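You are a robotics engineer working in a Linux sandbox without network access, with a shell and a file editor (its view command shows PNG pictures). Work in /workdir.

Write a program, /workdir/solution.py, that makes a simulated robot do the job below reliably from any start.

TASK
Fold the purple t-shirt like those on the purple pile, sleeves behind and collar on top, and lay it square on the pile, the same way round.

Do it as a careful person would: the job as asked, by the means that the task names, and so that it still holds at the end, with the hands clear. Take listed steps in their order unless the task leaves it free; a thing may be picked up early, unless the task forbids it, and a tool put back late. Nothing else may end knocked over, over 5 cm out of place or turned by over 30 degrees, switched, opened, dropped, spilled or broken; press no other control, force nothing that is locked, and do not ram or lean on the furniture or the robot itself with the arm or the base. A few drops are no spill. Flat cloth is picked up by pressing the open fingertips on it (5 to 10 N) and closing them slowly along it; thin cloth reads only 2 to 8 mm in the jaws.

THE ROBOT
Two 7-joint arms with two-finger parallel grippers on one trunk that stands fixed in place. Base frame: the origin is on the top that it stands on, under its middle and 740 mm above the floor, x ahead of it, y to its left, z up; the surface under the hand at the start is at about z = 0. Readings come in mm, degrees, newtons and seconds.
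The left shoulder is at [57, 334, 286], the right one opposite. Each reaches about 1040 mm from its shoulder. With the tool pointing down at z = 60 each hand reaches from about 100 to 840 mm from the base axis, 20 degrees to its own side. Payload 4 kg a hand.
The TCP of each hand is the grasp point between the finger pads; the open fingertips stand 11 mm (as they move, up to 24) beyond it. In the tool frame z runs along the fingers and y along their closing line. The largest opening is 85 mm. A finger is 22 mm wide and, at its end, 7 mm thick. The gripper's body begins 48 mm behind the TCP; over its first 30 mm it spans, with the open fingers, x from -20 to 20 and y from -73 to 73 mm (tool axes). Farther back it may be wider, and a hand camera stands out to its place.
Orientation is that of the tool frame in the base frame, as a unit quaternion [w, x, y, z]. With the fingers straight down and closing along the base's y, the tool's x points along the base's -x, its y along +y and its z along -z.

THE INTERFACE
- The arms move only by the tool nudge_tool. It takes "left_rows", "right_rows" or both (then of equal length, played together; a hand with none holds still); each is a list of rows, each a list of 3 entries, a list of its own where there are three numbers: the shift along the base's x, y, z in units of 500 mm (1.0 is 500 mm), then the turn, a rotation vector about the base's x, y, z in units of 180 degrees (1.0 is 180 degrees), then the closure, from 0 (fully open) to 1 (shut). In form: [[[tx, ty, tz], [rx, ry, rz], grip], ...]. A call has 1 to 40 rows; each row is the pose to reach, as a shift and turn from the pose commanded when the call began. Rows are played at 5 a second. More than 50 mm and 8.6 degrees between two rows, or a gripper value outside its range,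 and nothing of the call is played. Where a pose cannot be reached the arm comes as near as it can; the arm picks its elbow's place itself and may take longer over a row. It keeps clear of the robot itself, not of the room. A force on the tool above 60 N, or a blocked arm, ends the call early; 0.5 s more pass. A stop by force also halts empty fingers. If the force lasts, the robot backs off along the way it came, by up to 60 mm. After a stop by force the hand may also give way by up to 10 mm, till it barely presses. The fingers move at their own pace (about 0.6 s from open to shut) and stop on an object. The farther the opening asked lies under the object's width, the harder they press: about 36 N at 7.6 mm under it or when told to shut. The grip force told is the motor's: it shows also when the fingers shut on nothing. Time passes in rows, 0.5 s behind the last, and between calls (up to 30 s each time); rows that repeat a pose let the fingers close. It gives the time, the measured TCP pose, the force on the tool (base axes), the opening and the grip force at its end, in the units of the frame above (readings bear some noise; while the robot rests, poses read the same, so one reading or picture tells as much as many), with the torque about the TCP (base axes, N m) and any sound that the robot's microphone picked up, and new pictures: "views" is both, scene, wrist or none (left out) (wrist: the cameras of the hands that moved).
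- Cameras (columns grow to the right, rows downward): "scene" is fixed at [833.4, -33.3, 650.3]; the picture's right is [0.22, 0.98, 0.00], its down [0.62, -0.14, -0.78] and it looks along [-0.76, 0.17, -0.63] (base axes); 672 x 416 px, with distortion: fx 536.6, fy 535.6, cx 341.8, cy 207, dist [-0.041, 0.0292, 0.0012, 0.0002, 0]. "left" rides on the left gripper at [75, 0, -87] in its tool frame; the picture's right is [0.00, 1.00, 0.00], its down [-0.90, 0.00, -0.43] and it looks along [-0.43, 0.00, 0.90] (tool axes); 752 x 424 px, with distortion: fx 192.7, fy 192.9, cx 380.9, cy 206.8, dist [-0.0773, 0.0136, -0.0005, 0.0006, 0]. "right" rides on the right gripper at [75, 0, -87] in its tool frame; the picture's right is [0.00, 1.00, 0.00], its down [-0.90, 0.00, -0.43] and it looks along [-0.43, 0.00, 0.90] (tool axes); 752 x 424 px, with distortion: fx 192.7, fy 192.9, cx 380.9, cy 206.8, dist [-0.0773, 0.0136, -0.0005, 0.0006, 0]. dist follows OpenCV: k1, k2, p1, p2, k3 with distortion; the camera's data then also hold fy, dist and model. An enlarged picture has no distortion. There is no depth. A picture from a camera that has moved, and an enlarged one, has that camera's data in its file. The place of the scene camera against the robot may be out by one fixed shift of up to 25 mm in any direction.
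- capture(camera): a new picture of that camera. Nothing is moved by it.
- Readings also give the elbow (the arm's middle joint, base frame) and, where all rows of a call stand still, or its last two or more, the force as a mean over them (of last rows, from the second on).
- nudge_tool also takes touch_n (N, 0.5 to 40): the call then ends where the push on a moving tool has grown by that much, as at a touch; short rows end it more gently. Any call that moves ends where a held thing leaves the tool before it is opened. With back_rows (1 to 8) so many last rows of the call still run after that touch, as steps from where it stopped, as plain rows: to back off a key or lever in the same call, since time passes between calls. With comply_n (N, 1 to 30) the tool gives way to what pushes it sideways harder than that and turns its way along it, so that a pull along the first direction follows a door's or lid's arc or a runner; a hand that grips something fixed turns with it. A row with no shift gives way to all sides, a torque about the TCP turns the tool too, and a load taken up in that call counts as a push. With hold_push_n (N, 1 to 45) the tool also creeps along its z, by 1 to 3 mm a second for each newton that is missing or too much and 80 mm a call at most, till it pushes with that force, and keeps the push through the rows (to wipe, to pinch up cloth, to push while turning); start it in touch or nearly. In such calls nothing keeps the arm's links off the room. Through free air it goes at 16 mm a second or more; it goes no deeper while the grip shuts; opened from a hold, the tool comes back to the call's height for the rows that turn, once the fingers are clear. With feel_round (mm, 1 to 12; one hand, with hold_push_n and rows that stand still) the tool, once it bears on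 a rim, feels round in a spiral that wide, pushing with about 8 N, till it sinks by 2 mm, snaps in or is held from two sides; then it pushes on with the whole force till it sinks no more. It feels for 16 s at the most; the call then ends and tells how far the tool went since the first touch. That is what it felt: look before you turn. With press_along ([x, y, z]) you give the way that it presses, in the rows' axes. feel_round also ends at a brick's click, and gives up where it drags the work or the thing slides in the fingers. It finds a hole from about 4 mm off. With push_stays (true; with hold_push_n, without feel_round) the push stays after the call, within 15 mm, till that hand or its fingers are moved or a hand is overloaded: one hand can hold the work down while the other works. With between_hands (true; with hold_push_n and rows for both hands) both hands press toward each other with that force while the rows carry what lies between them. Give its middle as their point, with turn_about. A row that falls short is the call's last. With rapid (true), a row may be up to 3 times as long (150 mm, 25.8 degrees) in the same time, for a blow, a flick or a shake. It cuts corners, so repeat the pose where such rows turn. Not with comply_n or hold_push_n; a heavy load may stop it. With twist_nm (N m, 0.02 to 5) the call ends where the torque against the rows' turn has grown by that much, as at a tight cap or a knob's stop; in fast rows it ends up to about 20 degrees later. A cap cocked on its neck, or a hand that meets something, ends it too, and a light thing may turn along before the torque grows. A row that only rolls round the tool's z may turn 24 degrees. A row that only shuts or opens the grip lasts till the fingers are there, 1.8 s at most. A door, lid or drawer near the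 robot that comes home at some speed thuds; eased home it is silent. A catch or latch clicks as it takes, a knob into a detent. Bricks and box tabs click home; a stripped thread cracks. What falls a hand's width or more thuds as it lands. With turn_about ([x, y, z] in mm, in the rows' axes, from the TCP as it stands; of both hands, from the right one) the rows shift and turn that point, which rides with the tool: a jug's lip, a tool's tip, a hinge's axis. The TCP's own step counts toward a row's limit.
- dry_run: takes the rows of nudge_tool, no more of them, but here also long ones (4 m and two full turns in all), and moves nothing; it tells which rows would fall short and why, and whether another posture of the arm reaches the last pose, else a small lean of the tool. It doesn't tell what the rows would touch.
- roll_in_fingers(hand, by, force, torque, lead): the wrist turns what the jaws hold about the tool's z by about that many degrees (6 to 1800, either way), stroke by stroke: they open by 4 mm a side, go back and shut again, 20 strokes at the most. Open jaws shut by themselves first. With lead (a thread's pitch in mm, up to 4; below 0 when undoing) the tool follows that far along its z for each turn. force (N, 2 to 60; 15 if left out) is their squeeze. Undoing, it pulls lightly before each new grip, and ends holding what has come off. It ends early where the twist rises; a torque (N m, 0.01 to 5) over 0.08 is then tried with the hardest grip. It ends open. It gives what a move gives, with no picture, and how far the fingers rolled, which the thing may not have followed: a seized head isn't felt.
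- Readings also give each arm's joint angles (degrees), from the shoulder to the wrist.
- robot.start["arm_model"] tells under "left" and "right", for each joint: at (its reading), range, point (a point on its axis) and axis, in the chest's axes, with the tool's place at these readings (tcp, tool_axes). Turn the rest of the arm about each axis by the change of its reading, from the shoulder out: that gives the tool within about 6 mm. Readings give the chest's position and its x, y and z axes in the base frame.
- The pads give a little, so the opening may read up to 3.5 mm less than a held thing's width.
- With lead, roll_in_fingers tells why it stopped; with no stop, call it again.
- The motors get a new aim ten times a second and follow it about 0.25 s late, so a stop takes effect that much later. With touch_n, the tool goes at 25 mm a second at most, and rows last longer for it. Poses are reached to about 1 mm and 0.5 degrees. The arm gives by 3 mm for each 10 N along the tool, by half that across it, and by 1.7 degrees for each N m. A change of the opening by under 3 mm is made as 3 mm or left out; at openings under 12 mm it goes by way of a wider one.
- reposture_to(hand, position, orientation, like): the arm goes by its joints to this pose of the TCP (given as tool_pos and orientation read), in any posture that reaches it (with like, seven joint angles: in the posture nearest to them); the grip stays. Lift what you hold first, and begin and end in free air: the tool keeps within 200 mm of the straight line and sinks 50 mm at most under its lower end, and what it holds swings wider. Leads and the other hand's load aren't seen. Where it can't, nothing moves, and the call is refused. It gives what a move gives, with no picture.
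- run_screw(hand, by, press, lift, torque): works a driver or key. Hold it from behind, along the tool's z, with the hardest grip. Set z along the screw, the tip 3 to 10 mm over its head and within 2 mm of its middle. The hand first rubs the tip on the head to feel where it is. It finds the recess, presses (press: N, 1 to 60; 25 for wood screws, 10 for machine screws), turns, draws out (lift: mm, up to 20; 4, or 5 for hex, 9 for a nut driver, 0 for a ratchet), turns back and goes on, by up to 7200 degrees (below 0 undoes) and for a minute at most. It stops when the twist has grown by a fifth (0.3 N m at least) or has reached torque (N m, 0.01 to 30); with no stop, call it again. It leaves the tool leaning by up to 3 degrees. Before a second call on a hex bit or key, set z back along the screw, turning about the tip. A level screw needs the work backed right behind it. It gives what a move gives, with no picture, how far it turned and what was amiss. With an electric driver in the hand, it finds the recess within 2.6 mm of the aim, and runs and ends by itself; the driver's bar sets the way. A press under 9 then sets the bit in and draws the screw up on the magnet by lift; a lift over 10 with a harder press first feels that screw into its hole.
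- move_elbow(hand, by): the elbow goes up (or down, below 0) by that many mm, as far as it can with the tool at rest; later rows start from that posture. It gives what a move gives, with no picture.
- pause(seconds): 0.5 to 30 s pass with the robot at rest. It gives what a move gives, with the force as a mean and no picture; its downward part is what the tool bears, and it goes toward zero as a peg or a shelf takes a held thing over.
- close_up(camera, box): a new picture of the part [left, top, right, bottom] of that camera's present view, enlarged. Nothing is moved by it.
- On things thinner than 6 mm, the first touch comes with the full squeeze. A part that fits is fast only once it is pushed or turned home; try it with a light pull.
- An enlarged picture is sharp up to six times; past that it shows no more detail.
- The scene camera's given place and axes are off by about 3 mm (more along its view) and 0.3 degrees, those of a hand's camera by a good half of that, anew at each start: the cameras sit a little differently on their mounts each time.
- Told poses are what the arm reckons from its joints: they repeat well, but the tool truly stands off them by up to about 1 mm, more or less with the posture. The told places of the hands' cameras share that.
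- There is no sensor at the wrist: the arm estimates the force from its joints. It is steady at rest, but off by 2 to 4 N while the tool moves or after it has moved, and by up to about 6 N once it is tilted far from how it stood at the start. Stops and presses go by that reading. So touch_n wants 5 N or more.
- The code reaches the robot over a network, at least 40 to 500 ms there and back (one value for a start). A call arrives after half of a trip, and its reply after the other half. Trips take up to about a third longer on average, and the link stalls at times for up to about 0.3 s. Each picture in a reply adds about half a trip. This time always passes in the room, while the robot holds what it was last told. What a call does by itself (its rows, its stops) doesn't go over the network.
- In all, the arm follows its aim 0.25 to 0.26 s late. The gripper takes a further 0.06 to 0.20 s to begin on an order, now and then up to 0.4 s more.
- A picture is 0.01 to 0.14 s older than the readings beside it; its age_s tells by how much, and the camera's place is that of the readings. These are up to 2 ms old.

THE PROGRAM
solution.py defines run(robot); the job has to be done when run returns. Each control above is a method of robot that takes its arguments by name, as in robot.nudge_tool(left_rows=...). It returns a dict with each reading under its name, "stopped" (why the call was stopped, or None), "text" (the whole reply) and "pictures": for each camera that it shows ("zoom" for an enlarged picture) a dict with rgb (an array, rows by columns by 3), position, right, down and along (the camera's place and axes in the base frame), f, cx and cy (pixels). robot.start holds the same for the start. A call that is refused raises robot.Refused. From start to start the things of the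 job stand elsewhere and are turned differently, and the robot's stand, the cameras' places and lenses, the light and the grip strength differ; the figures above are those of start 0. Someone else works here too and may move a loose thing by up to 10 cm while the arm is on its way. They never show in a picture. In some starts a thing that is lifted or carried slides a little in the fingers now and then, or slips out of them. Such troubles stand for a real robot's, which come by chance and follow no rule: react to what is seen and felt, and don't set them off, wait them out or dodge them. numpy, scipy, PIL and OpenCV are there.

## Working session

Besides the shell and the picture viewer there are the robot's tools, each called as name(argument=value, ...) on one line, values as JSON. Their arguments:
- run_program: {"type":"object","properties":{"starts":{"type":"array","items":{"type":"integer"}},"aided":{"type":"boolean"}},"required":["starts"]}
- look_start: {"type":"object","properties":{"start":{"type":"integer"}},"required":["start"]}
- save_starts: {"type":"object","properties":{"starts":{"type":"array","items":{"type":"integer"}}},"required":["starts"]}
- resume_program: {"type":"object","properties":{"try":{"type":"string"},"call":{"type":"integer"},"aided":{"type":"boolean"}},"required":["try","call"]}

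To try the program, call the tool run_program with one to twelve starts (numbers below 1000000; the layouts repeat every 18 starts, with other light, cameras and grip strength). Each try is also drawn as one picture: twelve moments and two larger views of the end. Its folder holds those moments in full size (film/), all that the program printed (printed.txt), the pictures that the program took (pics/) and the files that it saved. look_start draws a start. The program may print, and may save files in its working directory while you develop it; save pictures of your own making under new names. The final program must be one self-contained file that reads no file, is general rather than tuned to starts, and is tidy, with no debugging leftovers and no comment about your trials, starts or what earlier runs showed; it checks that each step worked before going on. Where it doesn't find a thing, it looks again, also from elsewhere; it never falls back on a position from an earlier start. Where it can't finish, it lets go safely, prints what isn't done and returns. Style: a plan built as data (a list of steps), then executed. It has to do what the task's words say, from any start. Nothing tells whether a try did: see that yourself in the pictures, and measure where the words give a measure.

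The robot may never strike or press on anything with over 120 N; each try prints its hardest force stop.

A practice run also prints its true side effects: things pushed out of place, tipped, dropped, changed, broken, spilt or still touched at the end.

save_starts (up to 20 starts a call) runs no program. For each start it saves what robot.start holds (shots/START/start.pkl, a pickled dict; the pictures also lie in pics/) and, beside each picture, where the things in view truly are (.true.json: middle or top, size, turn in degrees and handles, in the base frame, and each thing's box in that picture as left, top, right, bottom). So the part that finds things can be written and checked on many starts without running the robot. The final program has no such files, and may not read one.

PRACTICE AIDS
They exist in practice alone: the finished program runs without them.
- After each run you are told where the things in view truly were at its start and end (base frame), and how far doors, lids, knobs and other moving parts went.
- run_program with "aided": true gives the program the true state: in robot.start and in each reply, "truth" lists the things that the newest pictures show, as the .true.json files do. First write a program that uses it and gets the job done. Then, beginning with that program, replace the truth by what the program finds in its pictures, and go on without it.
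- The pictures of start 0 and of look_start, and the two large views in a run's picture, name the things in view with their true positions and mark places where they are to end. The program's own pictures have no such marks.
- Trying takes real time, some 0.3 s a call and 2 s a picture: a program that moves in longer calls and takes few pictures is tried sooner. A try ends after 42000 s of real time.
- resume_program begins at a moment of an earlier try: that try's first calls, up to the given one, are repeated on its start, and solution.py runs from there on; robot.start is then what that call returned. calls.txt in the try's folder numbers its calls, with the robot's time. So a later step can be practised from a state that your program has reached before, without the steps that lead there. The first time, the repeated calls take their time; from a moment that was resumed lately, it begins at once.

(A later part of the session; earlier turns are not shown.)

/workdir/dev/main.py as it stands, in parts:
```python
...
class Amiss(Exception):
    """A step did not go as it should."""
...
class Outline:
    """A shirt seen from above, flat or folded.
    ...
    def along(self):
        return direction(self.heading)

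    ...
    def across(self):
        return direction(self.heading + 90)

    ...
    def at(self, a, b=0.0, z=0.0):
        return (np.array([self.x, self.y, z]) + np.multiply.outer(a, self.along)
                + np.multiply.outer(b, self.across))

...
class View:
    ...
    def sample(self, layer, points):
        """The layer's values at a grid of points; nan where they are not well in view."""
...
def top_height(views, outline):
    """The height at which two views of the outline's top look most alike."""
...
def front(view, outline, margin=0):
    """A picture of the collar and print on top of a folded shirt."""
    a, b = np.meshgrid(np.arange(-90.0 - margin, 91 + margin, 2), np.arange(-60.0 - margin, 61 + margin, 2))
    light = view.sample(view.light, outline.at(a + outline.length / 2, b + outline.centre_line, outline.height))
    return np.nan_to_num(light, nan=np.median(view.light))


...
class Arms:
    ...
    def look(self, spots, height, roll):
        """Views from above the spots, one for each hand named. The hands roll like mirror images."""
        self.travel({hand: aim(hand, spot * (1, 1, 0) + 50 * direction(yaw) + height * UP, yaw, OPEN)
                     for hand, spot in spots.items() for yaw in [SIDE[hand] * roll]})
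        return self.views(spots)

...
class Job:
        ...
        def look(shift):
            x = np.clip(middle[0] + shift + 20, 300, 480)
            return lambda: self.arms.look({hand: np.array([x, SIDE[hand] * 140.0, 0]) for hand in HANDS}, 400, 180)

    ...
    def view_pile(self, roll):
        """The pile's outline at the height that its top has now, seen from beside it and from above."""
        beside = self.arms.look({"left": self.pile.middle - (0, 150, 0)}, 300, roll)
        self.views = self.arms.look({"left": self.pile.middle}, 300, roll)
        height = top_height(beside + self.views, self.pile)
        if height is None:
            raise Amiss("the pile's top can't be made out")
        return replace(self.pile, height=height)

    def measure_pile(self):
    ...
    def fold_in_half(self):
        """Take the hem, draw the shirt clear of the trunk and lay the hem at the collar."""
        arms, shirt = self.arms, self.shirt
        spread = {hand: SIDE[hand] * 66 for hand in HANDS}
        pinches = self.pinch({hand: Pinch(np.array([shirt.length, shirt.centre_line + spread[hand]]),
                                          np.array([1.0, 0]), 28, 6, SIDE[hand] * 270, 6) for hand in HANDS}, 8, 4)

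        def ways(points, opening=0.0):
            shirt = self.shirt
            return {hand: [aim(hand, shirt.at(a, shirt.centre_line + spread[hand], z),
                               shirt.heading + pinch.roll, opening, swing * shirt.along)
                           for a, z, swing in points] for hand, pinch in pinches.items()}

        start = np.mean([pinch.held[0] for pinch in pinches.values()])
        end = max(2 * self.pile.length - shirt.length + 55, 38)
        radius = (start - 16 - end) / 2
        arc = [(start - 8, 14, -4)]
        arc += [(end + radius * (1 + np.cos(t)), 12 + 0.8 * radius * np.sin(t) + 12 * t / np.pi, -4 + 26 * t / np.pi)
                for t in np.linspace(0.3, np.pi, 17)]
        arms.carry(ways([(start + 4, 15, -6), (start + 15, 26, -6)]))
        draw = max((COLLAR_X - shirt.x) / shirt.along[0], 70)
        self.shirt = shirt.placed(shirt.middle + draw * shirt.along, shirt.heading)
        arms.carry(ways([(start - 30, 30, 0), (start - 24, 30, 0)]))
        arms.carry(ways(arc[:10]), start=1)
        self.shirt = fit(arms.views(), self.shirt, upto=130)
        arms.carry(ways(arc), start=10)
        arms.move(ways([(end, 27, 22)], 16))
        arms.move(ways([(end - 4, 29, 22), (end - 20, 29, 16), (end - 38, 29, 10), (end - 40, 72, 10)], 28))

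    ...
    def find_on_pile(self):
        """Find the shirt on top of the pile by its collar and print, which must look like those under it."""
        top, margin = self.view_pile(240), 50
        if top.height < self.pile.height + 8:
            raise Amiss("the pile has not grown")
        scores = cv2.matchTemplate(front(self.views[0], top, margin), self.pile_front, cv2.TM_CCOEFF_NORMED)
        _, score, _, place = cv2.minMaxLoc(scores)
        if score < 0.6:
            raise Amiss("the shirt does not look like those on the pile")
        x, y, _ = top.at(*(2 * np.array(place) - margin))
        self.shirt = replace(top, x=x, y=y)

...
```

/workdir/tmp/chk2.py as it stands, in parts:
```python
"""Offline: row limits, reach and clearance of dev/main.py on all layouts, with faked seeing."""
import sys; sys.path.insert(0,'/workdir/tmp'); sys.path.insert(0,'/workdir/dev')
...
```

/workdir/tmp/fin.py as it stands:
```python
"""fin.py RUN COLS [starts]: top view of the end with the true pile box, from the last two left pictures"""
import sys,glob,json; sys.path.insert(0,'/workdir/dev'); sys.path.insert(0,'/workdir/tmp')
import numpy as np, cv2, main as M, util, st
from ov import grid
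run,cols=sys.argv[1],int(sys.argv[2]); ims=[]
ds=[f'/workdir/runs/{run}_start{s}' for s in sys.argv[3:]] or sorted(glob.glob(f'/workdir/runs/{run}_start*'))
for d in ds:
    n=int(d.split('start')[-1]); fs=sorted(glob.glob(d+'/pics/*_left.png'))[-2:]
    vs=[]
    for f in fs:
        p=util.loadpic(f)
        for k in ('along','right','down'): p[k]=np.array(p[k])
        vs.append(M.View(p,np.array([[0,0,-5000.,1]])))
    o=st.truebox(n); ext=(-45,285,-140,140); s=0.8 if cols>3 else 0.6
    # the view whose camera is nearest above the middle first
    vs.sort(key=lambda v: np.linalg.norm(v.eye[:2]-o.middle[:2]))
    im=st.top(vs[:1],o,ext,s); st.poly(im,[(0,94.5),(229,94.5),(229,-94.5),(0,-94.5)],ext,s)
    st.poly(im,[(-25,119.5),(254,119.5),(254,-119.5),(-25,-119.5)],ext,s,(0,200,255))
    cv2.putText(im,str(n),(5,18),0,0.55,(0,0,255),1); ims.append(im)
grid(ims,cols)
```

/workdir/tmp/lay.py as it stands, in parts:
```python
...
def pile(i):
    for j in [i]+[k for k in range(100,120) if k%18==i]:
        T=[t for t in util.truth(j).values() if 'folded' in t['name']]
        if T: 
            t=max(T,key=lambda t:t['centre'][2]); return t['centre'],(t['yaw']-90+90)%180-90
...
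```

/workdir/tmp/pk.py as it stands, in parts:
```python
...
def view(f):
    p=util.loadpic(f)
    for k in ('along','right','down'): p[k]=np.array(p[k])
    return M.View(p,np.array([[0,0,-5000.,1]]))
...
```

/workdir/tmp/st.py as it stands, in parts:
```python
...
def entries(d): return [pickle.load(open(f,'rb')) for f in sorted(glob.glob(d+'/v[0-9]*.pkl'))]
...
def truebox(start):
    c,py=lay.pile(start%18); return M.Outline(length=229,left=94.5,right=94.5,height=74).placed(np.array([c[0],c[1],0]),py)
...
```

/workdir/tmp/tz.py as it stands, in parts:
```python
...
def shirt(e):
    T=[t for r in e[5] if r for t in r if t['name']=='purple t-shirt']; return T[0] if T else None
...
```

```bash
cd /workdir && python3 - <<'EOF'
p='dev/main.py'; s=open(p).read()
def rep(a,b):
    global s
    assert s.count(a)==1,a
    s=s.replace(a,b)
rep('''    """A picture of the collar and print on top of a folded shirt."""''','''    """A picture of the print on top of a folded shirt. It is one of colour, which shading leaves alone."""''')
rep('''    light = view.sample(view.light, outline.at(a + outline.length / 2, b + outline.centre_line, outline.height))
    return np.nan_to_num(light, nan=np.median(view.light))
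''','''    points = outline.at(a + outline.length / 2, b + outline.centre_line, outline.height)
    return np.nan_to_num(view.sample(view.purple, points))
''')
rep('''        end = max(2 * self.pile.length - shirt.length + 55, 38)
''','''        # Let go short of the collar, to leave room for the cloth that unfolds from the jaws.
        end = max(2 * self.pile.length - shirt.length + 68, 51)
''')
rep('''        """Find the shirt on top of the pile by its collar and print, which must look like those under it."""''','''        """Find the shirt on top of the pile by its print, which must look like that of the one under it."""''')
rep("        if score < 0.6:\n            raise Amiss(\"the shirt does not look","        if score < 0.8:\n            raise Amiss(\"the shirt does not look")
rep('''        beside = self.arms.look({"left": self.pile.middle - (0, 150, 0)}, 300, roll)
        self.views = self.arms.look({"left": self.pile.middle}, 300, roll)
        height = top_height(beside + self.views, self.pile)
        if height is None:
            raise Amiss("the pile's top can't be made out")
        return replace(self.pile, height=height)
''','''        for aside, hand_height in ((150, 300), (110, 360)):
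            beside = self.arms.look({"left": self.pile.middle - (0, aside, 0)}, hand_height, roll)
            self.views = self.arms.look({"left": self.pile.middle}, hand_height, roll)
            height = top_height(beside + self.views, self.pile)
            if height is not None:
                return replace(self.pile, height=height)
        raise Amiss("the pile's top can't be made out")
''')
open(p,'w').write(s)
EOF
diff dev/main_v5.py dev/main.py; ls runs/013_start81 | head -40; cat tmp/reg.py | head -40; cat tmp/chk2.py
```

```text
276c276
<     """A picture of the collar and print on top of a folded shirt."""
---
>     """A picture of the print on top of a folded shirt. It is one of colour, which shading leaves alone."""
278,279c278,279
<     light = view.sample(view.light, outline.at(a + outline.length / 2, b + outline.centre_line, outline.height))
<     return np.nan_to_num(light, nan=np.median(view.light))
---
>     points = outline.at(a + outline.length / 2, b + outline.centre_line, outline.height)
>     return np.nan_to_num(view.sample(view.purple, points))
529,534c529,535
<         beside = self.arms.look({"left": self.pile.middle - (0, 150, 0)}, 300, roll)
<         self.views = self.arms.look({"left": self.pile.middle}, 300, roll)
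<         height = top_height(beside + self.views, self.pile)
<         if height is None:
<             raise Amiss("the pile's top can't be made out")
<         return replace(self.pile, height=height)
---
>         for aside, hand_height in ((150, 300), (110, 360)):
>             beside = self.arms.look({"left": self.pile.middle - (0, aside, 0)}, hand_height, roll)
>             self.views = self.arms.look({"left": self.pile.middle}, hand_height, roll)
>             height = top_height(beside + self.views, self.pile)
>             if height is not None:
>                 return replace(self.pile, height=height)
>         raise Amiss("the pile's top can't be made out")
649c650,651
<         end = max(2 * self.pile.length - shirt.length + 55, 38)
---
>         # Let go short of the collar, to leave room for the cloth that unfolds from the jaws.
>         end = max(2 * self.pile.length - shirt.length + 68, 51)
758c760
<         """Find the shirt on top of the pile by its collar and print, which must look like those under it."""
---
>         """Find the shirt on top of the pile by its print, which must look like that of the one under it."""
764c766
<         if score < 0.6:
---
>         if score < 0.8:
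calls.txt
film.png
log.txt
marks.pkl
printed.txt
solution.py
v00.pkl
v01.pkl
v02.pkl
v03.pkl
v04.pkl
v05.pkl
v06.pkl
v07.pkl
v08.pkl
v09.pkl
v10.pkl
v11.pkl
v12.pkl
v13.pkl
v14.pkl
v15.pkl
v16.pkl
v17.pkl
z16.pkl
z17.pkl
import sys,os; sys.path.insert(0,'/workdir/tmp')
from tz import *
import ast
R=[]
for run in sys.argv[1:]:
  for d in sorted(glob.glob(f'/workdir/runs/{run}_start*')):
    n=int(d.split('start')[-1])
    if n in (55,61,64,70,72,75,79,82,83): continue
    E=entries(d); L=open(d+'/log.txt').read().split('lay_on_pile')[-1].split('is_on_pile')[0].split('\n')
    g=lambda l,h:np.array(ast.literal_eval(re.search(' '+h+r' (\[.*?\])',l).group(1)),float); op=lambda l:[float(x) for x in re.findall(r'op ([\d.]+)',l)]
    k=[i for i,l in enumerate(L) if 'hold_push' in l][0]; hang=[l for l in L if 'play 18' in l][0]; end=[l for l in L if 'play 13' in l][0]; lift=L[k+1]
    e=[e for e in E if 'lay_on_pile' in e[2]][-2]; P=M.Outline(**e[3]); o=truebox(n)
    held=[(g(L[k-1],h)[:3]-P.at(0))@P.along-21 for h in 'lr']
    ff=lambda p:np.array([(p-o.at(0))@o.along,(p-o.at(0))@o.across])
    en=[ff(g(end,h)[:3]) for h in 'lr']; t=shirt([e for e in E if 'is_on_pile' in e[2]][-1])
    C=sorted([ff(np.array(p)) for p in t['corners']],key=lambda c:(c[0]>115,c[1])); nk=ff(np.array(t['neck'])); mid=ff(np.array(t['centre']))
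    ops=op(lift); oph=op(hang); opp=op(L[k])
    R.append(dict(n=n,neck=nk[0]-(en[0][0]+en[1][0]-held[0]-held[1])/2,mid=mid[0]-(en[0][0]+en[1][0]-held[0]-held[1])/2-(P.length-220)/2,neckb=nk[1]-(en[0][1]+en[1][1])/2,midb=mid[1]-(en[0][1]+en[1][1])/2,
      dcol=C[0][0]-C[1][0],dfold=C[2][0]-C[3][0],dend=en[1][0]-en[0][0],dheld=held[1]-held[0],op=np.mean(ops),dop=ops[1]-ops[0],doph=oph[1]-oph[0],dopp=opp[1]-opp[0],oph=np.mean(oph),opp=np.mean(opp),dtilt=g(end,'r')[4]+35,dlean=-g(hang,'r')[5]-14,leanend=-g(end,'r')[5]-14,L=P.length,fneck=nk[0],fmid=mid[0],fmidb=mid[1],fneckb=nk[1],ffold=(C[2][0]+C[3][0])/2))
D={k:np.array([r[k] for r in R]) for k in R[0]}
D['rcol']=D['dcol']-D['dend']+D['dheld']; D['rfold']=D['dfold']-D['dend']; D['skew']=(D['dcol']+D['dfold'])/2; D['cmd']=D['dend']-D['dheld']
for r in R: print(*['%s %.1f'%(k,r[k]) for k in 'n fneck ffold fmid fneckb fmidb dcol dfold dend dheld op dop dtilt dlean L'.split()])
def fit(y,xs):
    X=np.column_stack([np.ones(len(R))]+[D[x] for x in xs]); Y=D[y]
    c=np.linalg.lstsq(X,Y,rcond=None)[0]; r=Y-X@c; s=r.std()*np.sqrt(len(R)/(len(R)-len(c))); se=s*np.sqrt(np.diag(np.linalg.inv(X.T@X)))
    print(y,'=',*['%+.2f(%.2f)%s'%(a,e,x) for a,e,x in zip(c,se,['']+xs)],' sd %.1f'%s)
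for y in ('neck','mid'):
    fit(y,[]); fit(y,['dtilt']); fit(y,['dtilt','op']); fit(y,['dtilt','oph']); fit(y,['dtilt','opp']); fit(y,['dtilt','op','L']); print()
for y in ('skew','dcol','dfold','neckb','midb'):
    fit(y,['dend','dheld','dtilt']); fit(y,['dend','dheld','dtilt','dop']); fit(y,['dend','dheld','dtilt','doph']); fit(y,['dend','dheld','dtilt','dopp']);fit(y,['dend','dheld','dtilt','dop','dlean']); print()
"""Offline: row limits, reach and clearance of dev/main.py on all layouts, with faked seeing."""
import sys; sys.path.insert(0,'/workdir/tmp'); sys.path.insert(0,'/workdir/dev')
from clear import *
import util, lay
import importlib,os; M=importlib.import_module(os.environ.get('MOD','main'))
class Refused(Exception): pass
class Fake:
    Refused=Refused
    def __init__(s,start):
        s.start=load(start); s.cmd={h:(np.array(s.start[h+'_tool_pos']),quat2rot(s.start[h+'_orientation'])) for h in HANDS}; s.t=0; s.op={h:85 for h in HANDS}; s.worst=(1e9,); s.n=0; s.lean=0
    def reply(s):
        r=dict(s.start); r['clock']=s.t
        for h in HANDS: r[h+'_tool_pos']=s.cmd[h][0].round(1).tolist(); r[h+'_orientation']=rot2quat(s.cmd[h][1]); r[h+'_opening']=max(s.op[h],7)
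        return r
    def nudge_tool(s,**k):
        base=dict(s.cmd); n=len(k.get('left_rows') or k.get('right_rows')); assert n<=40; s.n+=1
        for i in range(n):
            for h in HANDS:
                if h+'_rows' not in k: continue
                t,r,g=k[h+'_rows'][i]; assert 0<=g<=1
                p=base[h][0]+500*np.array(t); R=Rot.from_rotvec(np.array(r)*np.pi)*base[h][1]
                d=np.linalg.norm(p-s.cmd[h][0]); a=np.degrees((s.cmd[h][1].inv()*R).magnitude())
                if d>50 or a>8.6: print('!!! ROW LIMIT',h,i,d,a)
                s.cmd[h]=(p,R); s.op[h]=85*(1-g)
            if i%2==0 or i==n-1:
                c=clearance(s.cmd['left'],s.cmd['right']); s.w0=min(getattr(s,'w0',1e9),c[3]); s.worst=min(s.worst,(c[0],s.n,i,s.cmd['left'][0].round().tolist(),s.cmd['right'][0].round().tolist()))
        s.t+=n*.2+.7
        return s.reply()
    def reposture_to(s,hand,position,orientation,like):
        s.cmd[hand]=(np.array(position),quat2rot(orientation)); s.t+=2; s.n+=1
        if abs(like[6])>160: print('q7',like)
        return s.reply()
    def capture(s,**k): return s.reply()
def measured(s,h,m0=M.Arms.measured):
    p=m0(s,h); y=s.goal.get(h,0) if hasattr(s,'goal') else 0; p[3]=y+M.wrapped(p[3]-y); return p
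def repost(s,h,pose,r0=M.Arms.reposture):
    s.goal=dict(getattr(s,'goal',{}),**{h:pose[3]}); r0(s,h,pose)
def play(s,ways,p0=M.Arms.play,**o):
    s.goal=dict(getattr(s,'goal',{}),**{h:w[-1][3] for h,w in ways.items()}); return p0(s,ways,**o)
M.Arms.measured=measured; M.Arms.reposture=repost; M.Arms.play=play
M.fit=lambda v,o,*a,**k:o; M.mean_gap=lambda *a:1; M.search=lambda v,o,*a,**k:o.placed(o.middle,py) if o.height==54 else o; M.agreement=lambda *a:(1,1); hs=[]; M.top_height=lambda *a:hs.pop(0)
M.Job.on_edge=lambda s,v,p:p; M.front=lambda v,o,m=0:np.pad(np.eye(9,dtype='f4'),m//2); M.edge_offsets=lambda v,o,p,n,r:-80.+0*p[:,0]; M.Arms.views=lambda s,hands=HANDS,hiding=():[None]*len(hands)
for i in map(int,sys.argv[1:]):
    hs[:]=[54.,54.,76.,76.]; f=Fake(i); job=M.Job(f); S,yaw=shirt_frame(list(truth(i).values())); c,py=lay.pile(i); out=[]
    job.find_shirt(); job.shirt=M.Outline(*S(455,0)[:2],yaw); job.pile=M.Outline(length=220,left=90,right=90,height=54).placed(np.array([c[0],c[1],0]),py)
    for st in M.PLAN[2:]:
        f.worst=(1e9,); f.w0=1e9
        if 'square' in st.name: job.shirt=job.shirt.placed(job.shirt.middle+(14,0,0),job.shirt.heading); job.is_square=lambda:False
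        st.action(job,*st.arguments)
        if st.check: st.check(job,*st.arguments)
        out.append((f.worst[0] if f.worst[0]>5 else f.worst,f.w0))
    print(i,f.n,round(f.t),out,flush=True)
```

```bash
cd /workdir && cat > tmp/fm2.py <<'EOF'
import sys,glob; sys.path.insert(0,'/workdir/dev'); sys.path.insert(0,'/workdir/tmp')
import numpy as np, cv2, main as M, st
from dataclasses import replace
out=[]
for d in sorted(glob.glob('/workdir/runs/01[123]_start*')):
    n=int(d.split('start')[-1]); E=st.entries(d)
    a=[e for e in E if 'measure_pile' in e[2]]; b=[e for e in E if 'is_on_pile' in e[2]]
    if not a or len(b)<2: continue
    P=M.Outline(**b[-1][4]); v=st.mk(b[-2])+st.mk(b[-1]); z=M.top_height(v,P)
    if z is None: out.append((n,None)); continue
    s=cv2.matchTemplate(M.front(v[1],replace(P,height=z),50),M.front(st.mk(a[-1])[0],P),cv2.TM_CCOEFF_NORMED)
    out.append((n,round(float(s.max()),2)))
print(out)
EOF
timeout 500 python3 tmp/fm2.py; timeout 300 python3 tmp/chk2.py 5 8 14 2>&1 | cut -c1-330; cp dev/main.py solution.py; python3 -m pyflakes solution.py 2>&1 | head; awk 'length>120' solution.py | wc -l
```

```text
[(37, 0.97), (39, 0.97), (40, 0.97), (41, 0.94), (42, 0.97), (43, 0.95), (44, 0.97), (46, 0.93), (47, 0.93), (48, 0.96), (50, 0.98), (53, 0.95), (54, 0.93), (55, 0.99), (56, 0.95), (59, 0.93), (61, 0.99), (62, 0.96), (63, 0.91), (64, 0.9), (65, 0.85), (67, 0.95), (69, 0.95), (101, 0.89), (71, 0.88), (72, 0.29), (74, 0.95), (75, 0.83), (77, 0.97), (79, 0.97), (80, 0.94), (81, 0.89), (88, 0.94)]
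5 103 191 [(156, 156), (82, 54), (89, 60), (42, 42), (184, 184), (156, 156), (23, -10), (166, 166)]
8 103 188 [(184, 184), (49, 49), (124, 92), (42, 42), (208, 208), (214, 209), (42, 42), (200, 200)]
14 103 198 [(116, 116), (116, 92), (34, 16), (41, 41), (117, 117), (116, 116), (33, 33), (118, 118)]
python3.13: No module named pyflakes
0
```

run_program(starts=[7204,7208,7209,7211,7212,7213,7214,7215,7216,7217,7202,7205])

```text
start 7204: the program ran to its end; ended at 261 s after 120 calls; force stops 0; side effects: none; picture: runs/018_start7204/film.png
truly, at the start (base frame, mm): purple t-shirt middle [338.0, -5.0, 2.0], its own corners (two of the hem, then the upper outer ends) [[548.0, 188.0, 2.0], [587.0, -143.0, 2.0], [253.0, -269.0, 3.0], [194.0, 233.0, 3.0]], the middle of its top edge [137.0, -28.0, 2.0], 100% lying open; folded purple t-shirt middle [298.0, 510.0, 52.0], turned 79.0 degrees; folded purple t-shirt middle [292.0, 514.0, 31.0], turned 80.0 degrees
truly, at the end (base frame, mm): purple t-shirt middle [313.0, 513.0, 76.0], its own corners (two of the hem, then the upper outer ends) [[216.0, 487.0, 67.0], [225.0, 577.0, 73.0], [260.0, 472.0, 83.0], [277.0, 552.0, 84.0]], the middle of its top edge [201.0, 547.0, 64.0], 28% lying open; folded purple t-shirt middle [298.0, 510.0, 52.0], turned 79.0 degrees; folded purple t-shirt middle [292.0, 514.0, 31.0], turned 80.0 degrees; folded purple t-shirt middle [299.0, 518.0, 10.0], turned 78.0 degrees
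The shirt lies folded on the pile.

start 7208: the program ran to its end; ended at 271 s after 120 calls; force stops 0; side effects: none; picture: runs/018_start7208/film.png
truly, at the start (base frame, mm): purple t-shirt middle [306.0, 45.0, 2.0], its own corners (two of the hem, then the upper outer ends) [[500.0, 254.0, 2.0], [566.0, -72.0, 2.0], [243.0, -225.0, 3.0], [143.0, 270.0, 3.0]], the middle of its top edge [107.0, 5.0, 2.0], 100% lying open; folded purple t-shirt middle [358.0, 525.0, 52.0], turned 111.0 degrees; folded purple t-shirt middle [355.0, 521.0, 31.0], turned 112.0 degrees; folded purple t-shirt middle [357.0, 526.0, 10.0], turned 109.0 degrees
truly, at the end (base frame, mm): purple t-shirt middle [367.0, 530.0, 78.0], its own corners (two of the hem, then the upper outer ends) [[302.0, 473.0, 67.0], [289.0, 536.0, 67.0], [333.0, 463.0, 76.0], [322.0, 538.0, 76.0]], the middle of its top edge [253.0, 483.0, 63.0], 27% lying open; folded purple t-shirt middle [358.0, 525.0, 52.0], turned 111.0 degrees; folded purple t-shirt middle [355.0, 521.0, 31.0], turned 112.0 degrees; folded purple t-shirt middle [357.0, 526.0, 10.0], turned 109.0 degrees
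The shirt lies folded on the pile.

start 7209: the program ran to its end; ended at 244 s after 120 calls; force stops 0; side effects: none; picture: runs/018_start7209/film.png
truly, at the start (base frame, mm): purple t-shirt middle [288.0, 33.0, 2.0], its own corners (two of the hem, then the upper outer ends) [[555.0, 133.0, 2.0], [468.0, -189.0, 2.0], [111.0, -181.0, 3.0], [243.0, 306.0, 3.0]], the middle of its top edge [92.0, 86.0, 2.0], 100% lying open; folded purple t-shirt middle [412.0, 443.0, 52.0], turned 110.0 degrees; folded purple t-shirt middle [409.0, 439.0, 31.0], turned 111.0 degrees; folded purple t-shirt middle [411.0, 444.0, 10.0], turned 109.0 degrees
truly, at the end (base frame, mm): purple t-shirt middle [427.0, 450.0, 76.0], its own corners (two of the hem, then the upper outer ends) [[366.0, 379.0, 67.0], [330.0, 449.0, 67.0], [408.0, 390.0, 73.0], [376.0, 473.0, 80.0]], the middle of its top edge [314.0, 408.0, 64.0], 28% lying open; folded purple t-shirt middle [412.0, 443.0, 52.0], turned 110.0 degrees; folded purple t-shirt middle [409.0, 439.0, 31.0], turned 111.0 degrees; folded purple t-shirt middle [411.0, 444.0, 10.0], turned 109.0 degrees
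The shirt lies folded on the pile.

start 7211: the program ran to its end; ended at 265 s after 120 calls; force stops 0; side effects: none; picture: runs/018_start7211/film.png
truly, at the start (base frame, mm): purple t-shirt middle [355.0, 71.0, 2.0], its own corners (two of the hem, then the upper outer ends) [[592.0, 229.0, 2.0], [580.0, -103.0, 2.0], [232.0, -176.0, 3.0], [250.0, 328.0, 3.0]], the middle of its top edge [152.0, 79.0, 2.0], 100% lying open; folded purple t-shirt middle [387.0, 498.0, 52.0], turned 120.0 degrees; folded purple t-shirt middle [386.0, 495.0, 31.0], turned 121.0 degrees; folded purple t-shirt middle [387.0, 503.0, 10.0], turned 119.0 degrees
truly, at the end (base frame, mm): purple t-shirt middle [399.0, 508.0, 76.0], its own corners (two of the hem, then the upper outer ends) [[364.0, 420.0, 67.0], [304.0, 494.0, 67.0], [375.0, 444.0, 78.0], [336.0, 530.0, 83.0]], the middle of its top edge [291.0, 449.0, 64.0], 29% lying open; folded purple t-shirt middle [387.0, 498.0, 52.0], turned 120.0 degrees; folded purple t-shirt middle [386.0, 495.0, 31.0], turned 121.0 degrees; folded purple t-shirt middle [387.0, 503.0, 10.0], turned 119.0 degrees
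The shirt lies folded on the pile.

start 7212: the program ran to its end; ended at 284 s after 120 calls; force stops 0; side effects: none; picture: runs/018_start7212/film.png
truly, at the start (base frame, mm): purple t-shirt middle [354.0, -15.0, 2.0], its own corners (two of the hem, then the upper outer ends) [[575.0, 165.0, 2.0], [595.0, -168.0, 2.0], [254.0, -274.0, 3.0], [224.0, 230.0, 3.0]], the middle of its top edge [151.0, -27.0, 2.0], 100% lying open; folded purple t-shirt middle [273.0, 484.0, 52.0], turned 105.0 degrees; folded purple t-shirt middle [268.0, 476.0, 31.0], turned 106.0 degrees; folded purple t-shirt middle [272.0, 481.0, 10.0], turned 104.0 degrees
truly, at the end (base frame, mm): purple t-shirt middle [290.0, 488.0, 75.0], its own corners (two of the hem, then the upper outer ends) [[206.0, 421.0, 72.0], [188.0, 501.0, 71.0], [257.0, 429.0, 71.0], [246.0, 522.0, 76.0]], the middle of its top edge [177.0, 455.0, 64.0], 28% lying open
The shirt lies folded on the pile.

start 7213: the program ran to its end; ended at 247 s after 119 calls; force stops 0; side effects: none; picture: runs/018_start7213/film.png
truly, at the start (base frame, mm): purple t-shirt middle [284.0, -33.0, 2.0], its own corners (two of the hem, then the upper outer ends) [[469.0, 184.0, 2.0], [549.0, -140.0, 2.0], [233.0, -306.0, 3.0], [112.0, 184.0, 3.0]], the middle of its top edge [87.0, -82.0, 2.0], 100% lying open; folded purple t-shirt middle [325.0, 389.0, 52.0], turned 117.0 degrees; folded purple t-shirt middle [323.0, 386.0, 31.0], turned 118.0 degrees; folded purple t-shirt middle [325.0, 395.0, 10.0], turned 116.0 degrees
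truly, at the end (base frame, mm): purple t-shirt middle [333.0, 393.0, 75.0], its own corners (two of the hem, then the upper outer ends) [[274.0, 308.0, 72.0], [235.0, 384.0, 74.0], [302.0, 332.0, 72.0], [280.0, 394.0, 74.0]], the middle of its top edge [230.0, 339.0, 64.0], 29% lying open
The shirt lies folded on the pile.

start 7214: the program ran to its end; ended at 263 s after 120 calls; force stops 0; side effects: none; picture: runs/018_start7214/film.png
truly, at the start (base frame, mm): purple t-shirt middle [294.0, -35.0, 2.0], its own corners (two of the hem, then the upper outer ends) [[569.0, 42.0, 2.0], [454.0, -271.0, 2.0], [100.0, -232.0, 3.0], [273.0, 242.0, 3.0]], the middle of its top edge [104.0, 35.0, 2.0], 100% lying open
truly, at the end (base frame, mm): purple t-shirt middle [280.0, 481.0, 77.0], its own corners (two of the hem, then the upper outer ends) [[205.0, 415.0, 69.0], [180.0, 477.0, 67.0], [278.0, 416.0, 76.0], [222.0, 518.0, 82.0]], the middle of its top edge [165.0, 448.0, 64.0], 27% lying open; folded purple t-shirt middle [269.0, 475.0, 52.0], turned 110.0 degrees; folded purple t-shirt middle [265.0, 470.0, 31.0], turned 111.0 degrees; folded purple t-shirt middle [268.0, 476.0, 10.0], turned 108.0 degrees
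The shirt lies folded on the pile.

start 7215: the program ran to its end; ended at 268 s after 120 calls; force stops 0; side effects: none; picture: runs/018_start7215/film.png
truly, at the start (base frame, mm): purple t-shirt middle [303.0, 41.0, 2.0], its own corners (two of the hem, then the upper outer ends) [[539.0, 201.0, 2.0], [529.0, -132.0, 2.0], [181.0, -208.0, 3.0], [196.0, 297.0, 3.0]], the middle of its top edge [100.0, 47.0, 2.0], 100% lying open; folded purple t-shirt middle [435.0, 459.0, 52.0], turned 83.0 degrees; folded purple t-shirt middle [429.0, 460.0, 31.0], turned 84.0 degrees; folded purple t-shirt middle [436.0, 467.0, 10.0], turned 81.0 degrees
truly, at the end (base frame, mm): purple t-shirt middle [444.0, 460.0, 75.0], its own corners (two of the hem, then the upper outer ends) [[345.0, 429.0, 71.0], [352.0, 510.0, 67.0], [410.0, 431.0, 70.0], [416.0, 508.0, 80.0]], the middle of its top edge [328.0, 465.0, 64.0], 28% lying open
The shirt lies folded on the pile.

start 7216: the program ran to its end; ended at 258 s after 120 calls; force stops 0; side effects: none; picture: runs/018_start7216/film.png
truly, at the start (base frame, mm): purple t-shirt middle [317.0, 29.0, 2.0], its own corners (two of the hem, then the upper outer ends) [[527.0, 222.0, 2.0], [566.0, -109.0, 2.0], [232.0, -235.0, 3.0], [173.0, 267.0, 3.0]], the middle of its top edge [116.0, 6.0, 2.0], 100% lying open; folded purple t-shirt middle [389.0, 459.0, 52.0], turned 99.0 degrees; folded purple t-shirt middle [383.0, 448.0, 31.0], turned 100.0 degrees; folded purple t-shirt middle [387.0, 455.0, 10.0], turned 97.0 degrees
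truly, at the end (base frame, mm): purple t-shirt middle [395.0, 467.0, 75.0], its own corners (two of the hem, then the upper outer ends) [[311.0, 403.0, 67.0], [304.0, 478.0, 68.0], [370.0, 408.0, 72.0], [355.0, 491.0, 78.0]], the middle of its top edge [275.0, 461.0, 64.0], 28% lying open; folded purple t-shirt middle [389.0, 459.0, 52.0], turned 99.0 degrees
The shirt lies folded on the pile.

start 7217: the program ran to its end; ended at 244 s after 120 calls; force stops 0; side effects: none; picture: runs/018_start7217/film.png
truly, at the start (base frame, mm): purple t-shirt middle [288.0, -73.0, 2.0], its own corners (two of the hem, then the upper outer ends) [[490.0, 128.0, 2.0], [543.0, -200.0, 2.0], [215.0, -340.0, 3.0], [135.0, 158.0, 3.0]], the middle of its top edge [88.0, -105.0, 2.0], 100% lying open; folded purple t-shirt middle [327.0, 382.0, 52.0], turned 118.0 degrees
truly, at the end (base frame, mm): purple t-shirt middle [334.0, 387.0, 76.0], its own corners (two of the hem, then the upper outer ends) [[292.0, 305.0, 66.0], [236.0, 384.0, 67.0], [304.0, 341.0, 73.0], [284.0, 389.0, 74.0]], the middle of its top edge [228.0, 332.0, 64.0], 31% lying open
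The shirt lies folded on the pile.

start 7202: the program ran to its end; ended at 250 s after 120 calls; force stops 0; side effects: none; picture: runs/018_start7202/film.png
truly, at the start (base frame, mm): purple t-shirt middle [331.0, 44.0, 2.0], its own corners (two of the hem, then the upper outer ends) [[581.0, 181.0, 2.0], [540.0, -150.0, 2.0], [186.0, -193.0, 3.0], [248.0, 308.0, 3.0]], the middle of its top edge [130.0, 68.0, 2.0], 100% lying open; folded purple t-shirt middle [443.0, 449.0, 52.0], turned 93.0 degrees; folded purple t-shirt middle [435.0, 441.0, 31.0], turned 94.0 degrees; folded purple t-shirt middle [440.0, 449.0, 10.0], turned 91.0 degrees
truly, at the end (base frame, mm): purple t-shirt middle [461.0, 448.0, 76.0], its own corners (two of the hem, then the upper outer ends) [[385.0, 407.0, 67.0], [367.0, 485.0, 66.0], [414.0, 404.0, 80.0], [426.0, 489.0, 81.0]], the middle of its top edge [340.0, 436.0, 64.0], 28% lying open; folded purple t-shirt middle [443.0, 449.0, 52.0], turned 93.0 degrees; folded purple t-shirt middle [435.0, 441.0, 31.0], turned 94.0 degrees; folded purple t-shirt middle [440.0, 449.0, 10.0], turned 91.0 degrees
The shirt lies folded on the pile.

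start 7205: the program ran to its end; ended at 273 s after 120 calls; force stops 0; side effects: none; picture: runs/018_start7205/film.png
truly, at the start (base frame, mm): purple t-shirt middle [368.0, -3.0, 2.0], its own corners (two of the hem, then the upper outer ends) [[597.0, 166.0, 2.0], [601.0, -167.0, 2.0], [256.0, -257.0, 3.0], [250.0, 248.0, 3.0]], the middle of its top edge [165.0, -6.0, 2.0], 100% lying open; folded purple t-shirt middle [313.0, 453.0, 52.0], turned 57.0 degrees; folded purple t-shirt middle [308.0, 448.0, 31.0], turned 58.0 degrees; folded purple t-shirt middle [316.0, 450.0, 10.0], turned 56.0 degrees
truly, at the end (base frame, mm): purple t-shirt middle [322.0, 454.0, 75.0], its own corners (two of the hem, then the upper outer ends) [[213.0, 461.0, 68.0], [266.0, 545.0, 71.0], [263.0, 423.0, 72.0], [311.0, 511.0, 82.0]], the middle of its top edge [226.0, 524.0, 64.0], 28% lying open; folded purple t-shirt middle [313.0, 453.0, 52.0], turned 57.0 degrees; folded purple t-shirt middle [308.0, 448.0, 31.0], turned 58.0 degrees; folded purple t-shirt middle [316.0, 450.0, 10.0], turned 56.0 degrees
The shirt lies folded on the pile.
```

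```bash
cd /workdir && python3 tmp/meas.py 018 && cp tmp/m.png tmp/m2.png && python3 tmp/fin.py 018 4 && python3 - <<'EOF'
import sys; sys.path.insert(0,'/workdir/dev'); sys.path.insert(0,'/workdir/tmp')
import numpy as np, st
D={7204:([313,513],[[216,487],[225,577]],[201,547]),7208:([367,530],[[302,473],[289,536]],[253,483]),7209:([427,450],[[366,379],[330,449]],[314,408]),
7211:([399,508],[[364,420],[304,494]],[291,449]),7212:([290,488],[[206,421],[188,501]],[177,455]),7213:([333,393],[[274,308],[235,384]],[230,339]),
7214:([280,481],[[205,415],[180,477]],[165,448]),7215:([444,460],[[345,429],[352,510]],[328,465]),7216:([395,467],[[311,403],[304,478]],[275,461]),
7217:([334,387],[[292,305],[236,384]],[228,332]),7202:([461,448],[[385,407],[367,485]],[340,436]),7205:([322,454],[[213,461],[266,545]],[226,524])}
for n,(m,h,k) in sorted(D.items()):
    o=st.truebox(n); f=lambda p: (round((np.array(p)-[o.x,o.y])@o.along[:2]),round((np.array(p)-[o.x,o.y])@o.across[:2]))
    print(n,n%18,'middle',f(m),'hem',f(h[0]),f(h[1]),'neck',f(k))
EOF
```

```text
7202 beyond the pile box: left -8..+2 right -6..+2 fold -2..+8 collar tips -0 | size 237 x 193 | skew -0.8
7204 beyond the pile box: left -2..+12 right -20..-10 fold -4..+2 collar tips -8 | size 223 x 191 | skew -1.4
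7205 beyond the pile box: left -2..+2 right -16..-6 fold -8..-6 collar tips +4 | size 228 x 185 | skew +1.4
7208 beyond the pile box: left -16..-8 right -14..-4 fold -10..-6 collar tips +6 | size 230 x 176 | skew +0.8
7209 beyond the pile box: left -6..-6 right -8..+4 fold -0..+6 collar tips -2 | size 233 x 187 | skew +1.8
7211 beyond the pile box: left -6..+4 right -18..-2 fold +2..+8 collar tips -2 | size 234 x 191 | skew +0.4
7212 beyond the pile box: left -10..+2 right -8..+0 fold +2..+8 collar tips -8 | size 228 x 192 | skew -0.8
7213 beyond the pile box: left -2..+4 right -10..+0 fold -2..+2 collar tips -4 | size 227 x 193 | skew +1.3
7214 beyond the pile box: left -8..-6 right -14..-6 fold -4..+0 collar tips +0 | size 230 x 177 | skew +1.3
7215 beyond the pile box: left -2..+4 right -8..+4 fold -10..-8 collar tips +4 | size 226 x 196 | skew +1.4
7216 beyond the pile box: left -6..+6 right -18..-10 fold -10..-8 collar tips +2 | size 223 x 186 | skew -0.9
7217 beyond the pile box: left +2..+12 right -6..+8 fold -2..+2 collar tips +2 | size 233 x 209 | skew +0.7
7202 2 middle (133, -2) hem (55, -39) (41, 40) neck (12, -8)
7204 4 middle (129, 6) hem (38, -38) (30, 52) neck (12, 18)
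7205 5 middle (122, 6) hem (26, -48) (25, 52) neck (3, 12)
7208 8 middle (125, 1) hem (44, -28) (54, 35) neck (1, -2)
7209 9 middle (131, 1) hem (49, -44) (39, 34) neck (10, 1)
7211 11 middle (130, 3) hem (56, -56) (41, 38) neck (7, 6)
7212 12 middle (132, -1) hem (33, -44) (37, 38) neck (14, -3)
7213 13 middle (123, 0) hem (32, -49) (32, 36) neck (7, -1)
7214 14 middle (127, 2) hem (34, -34) (32, 32) neck (8, 10)
7215 15 middle (123, 2) hem (29, -41) (26, 41) neck (8, -7)
7216 16 middle (122, 7) hem (29, -43) (34, 32) neck (2, 20)
7217 17 middle (123, 1) hem (47, -52) (35, 44) neck (4, 2)
```

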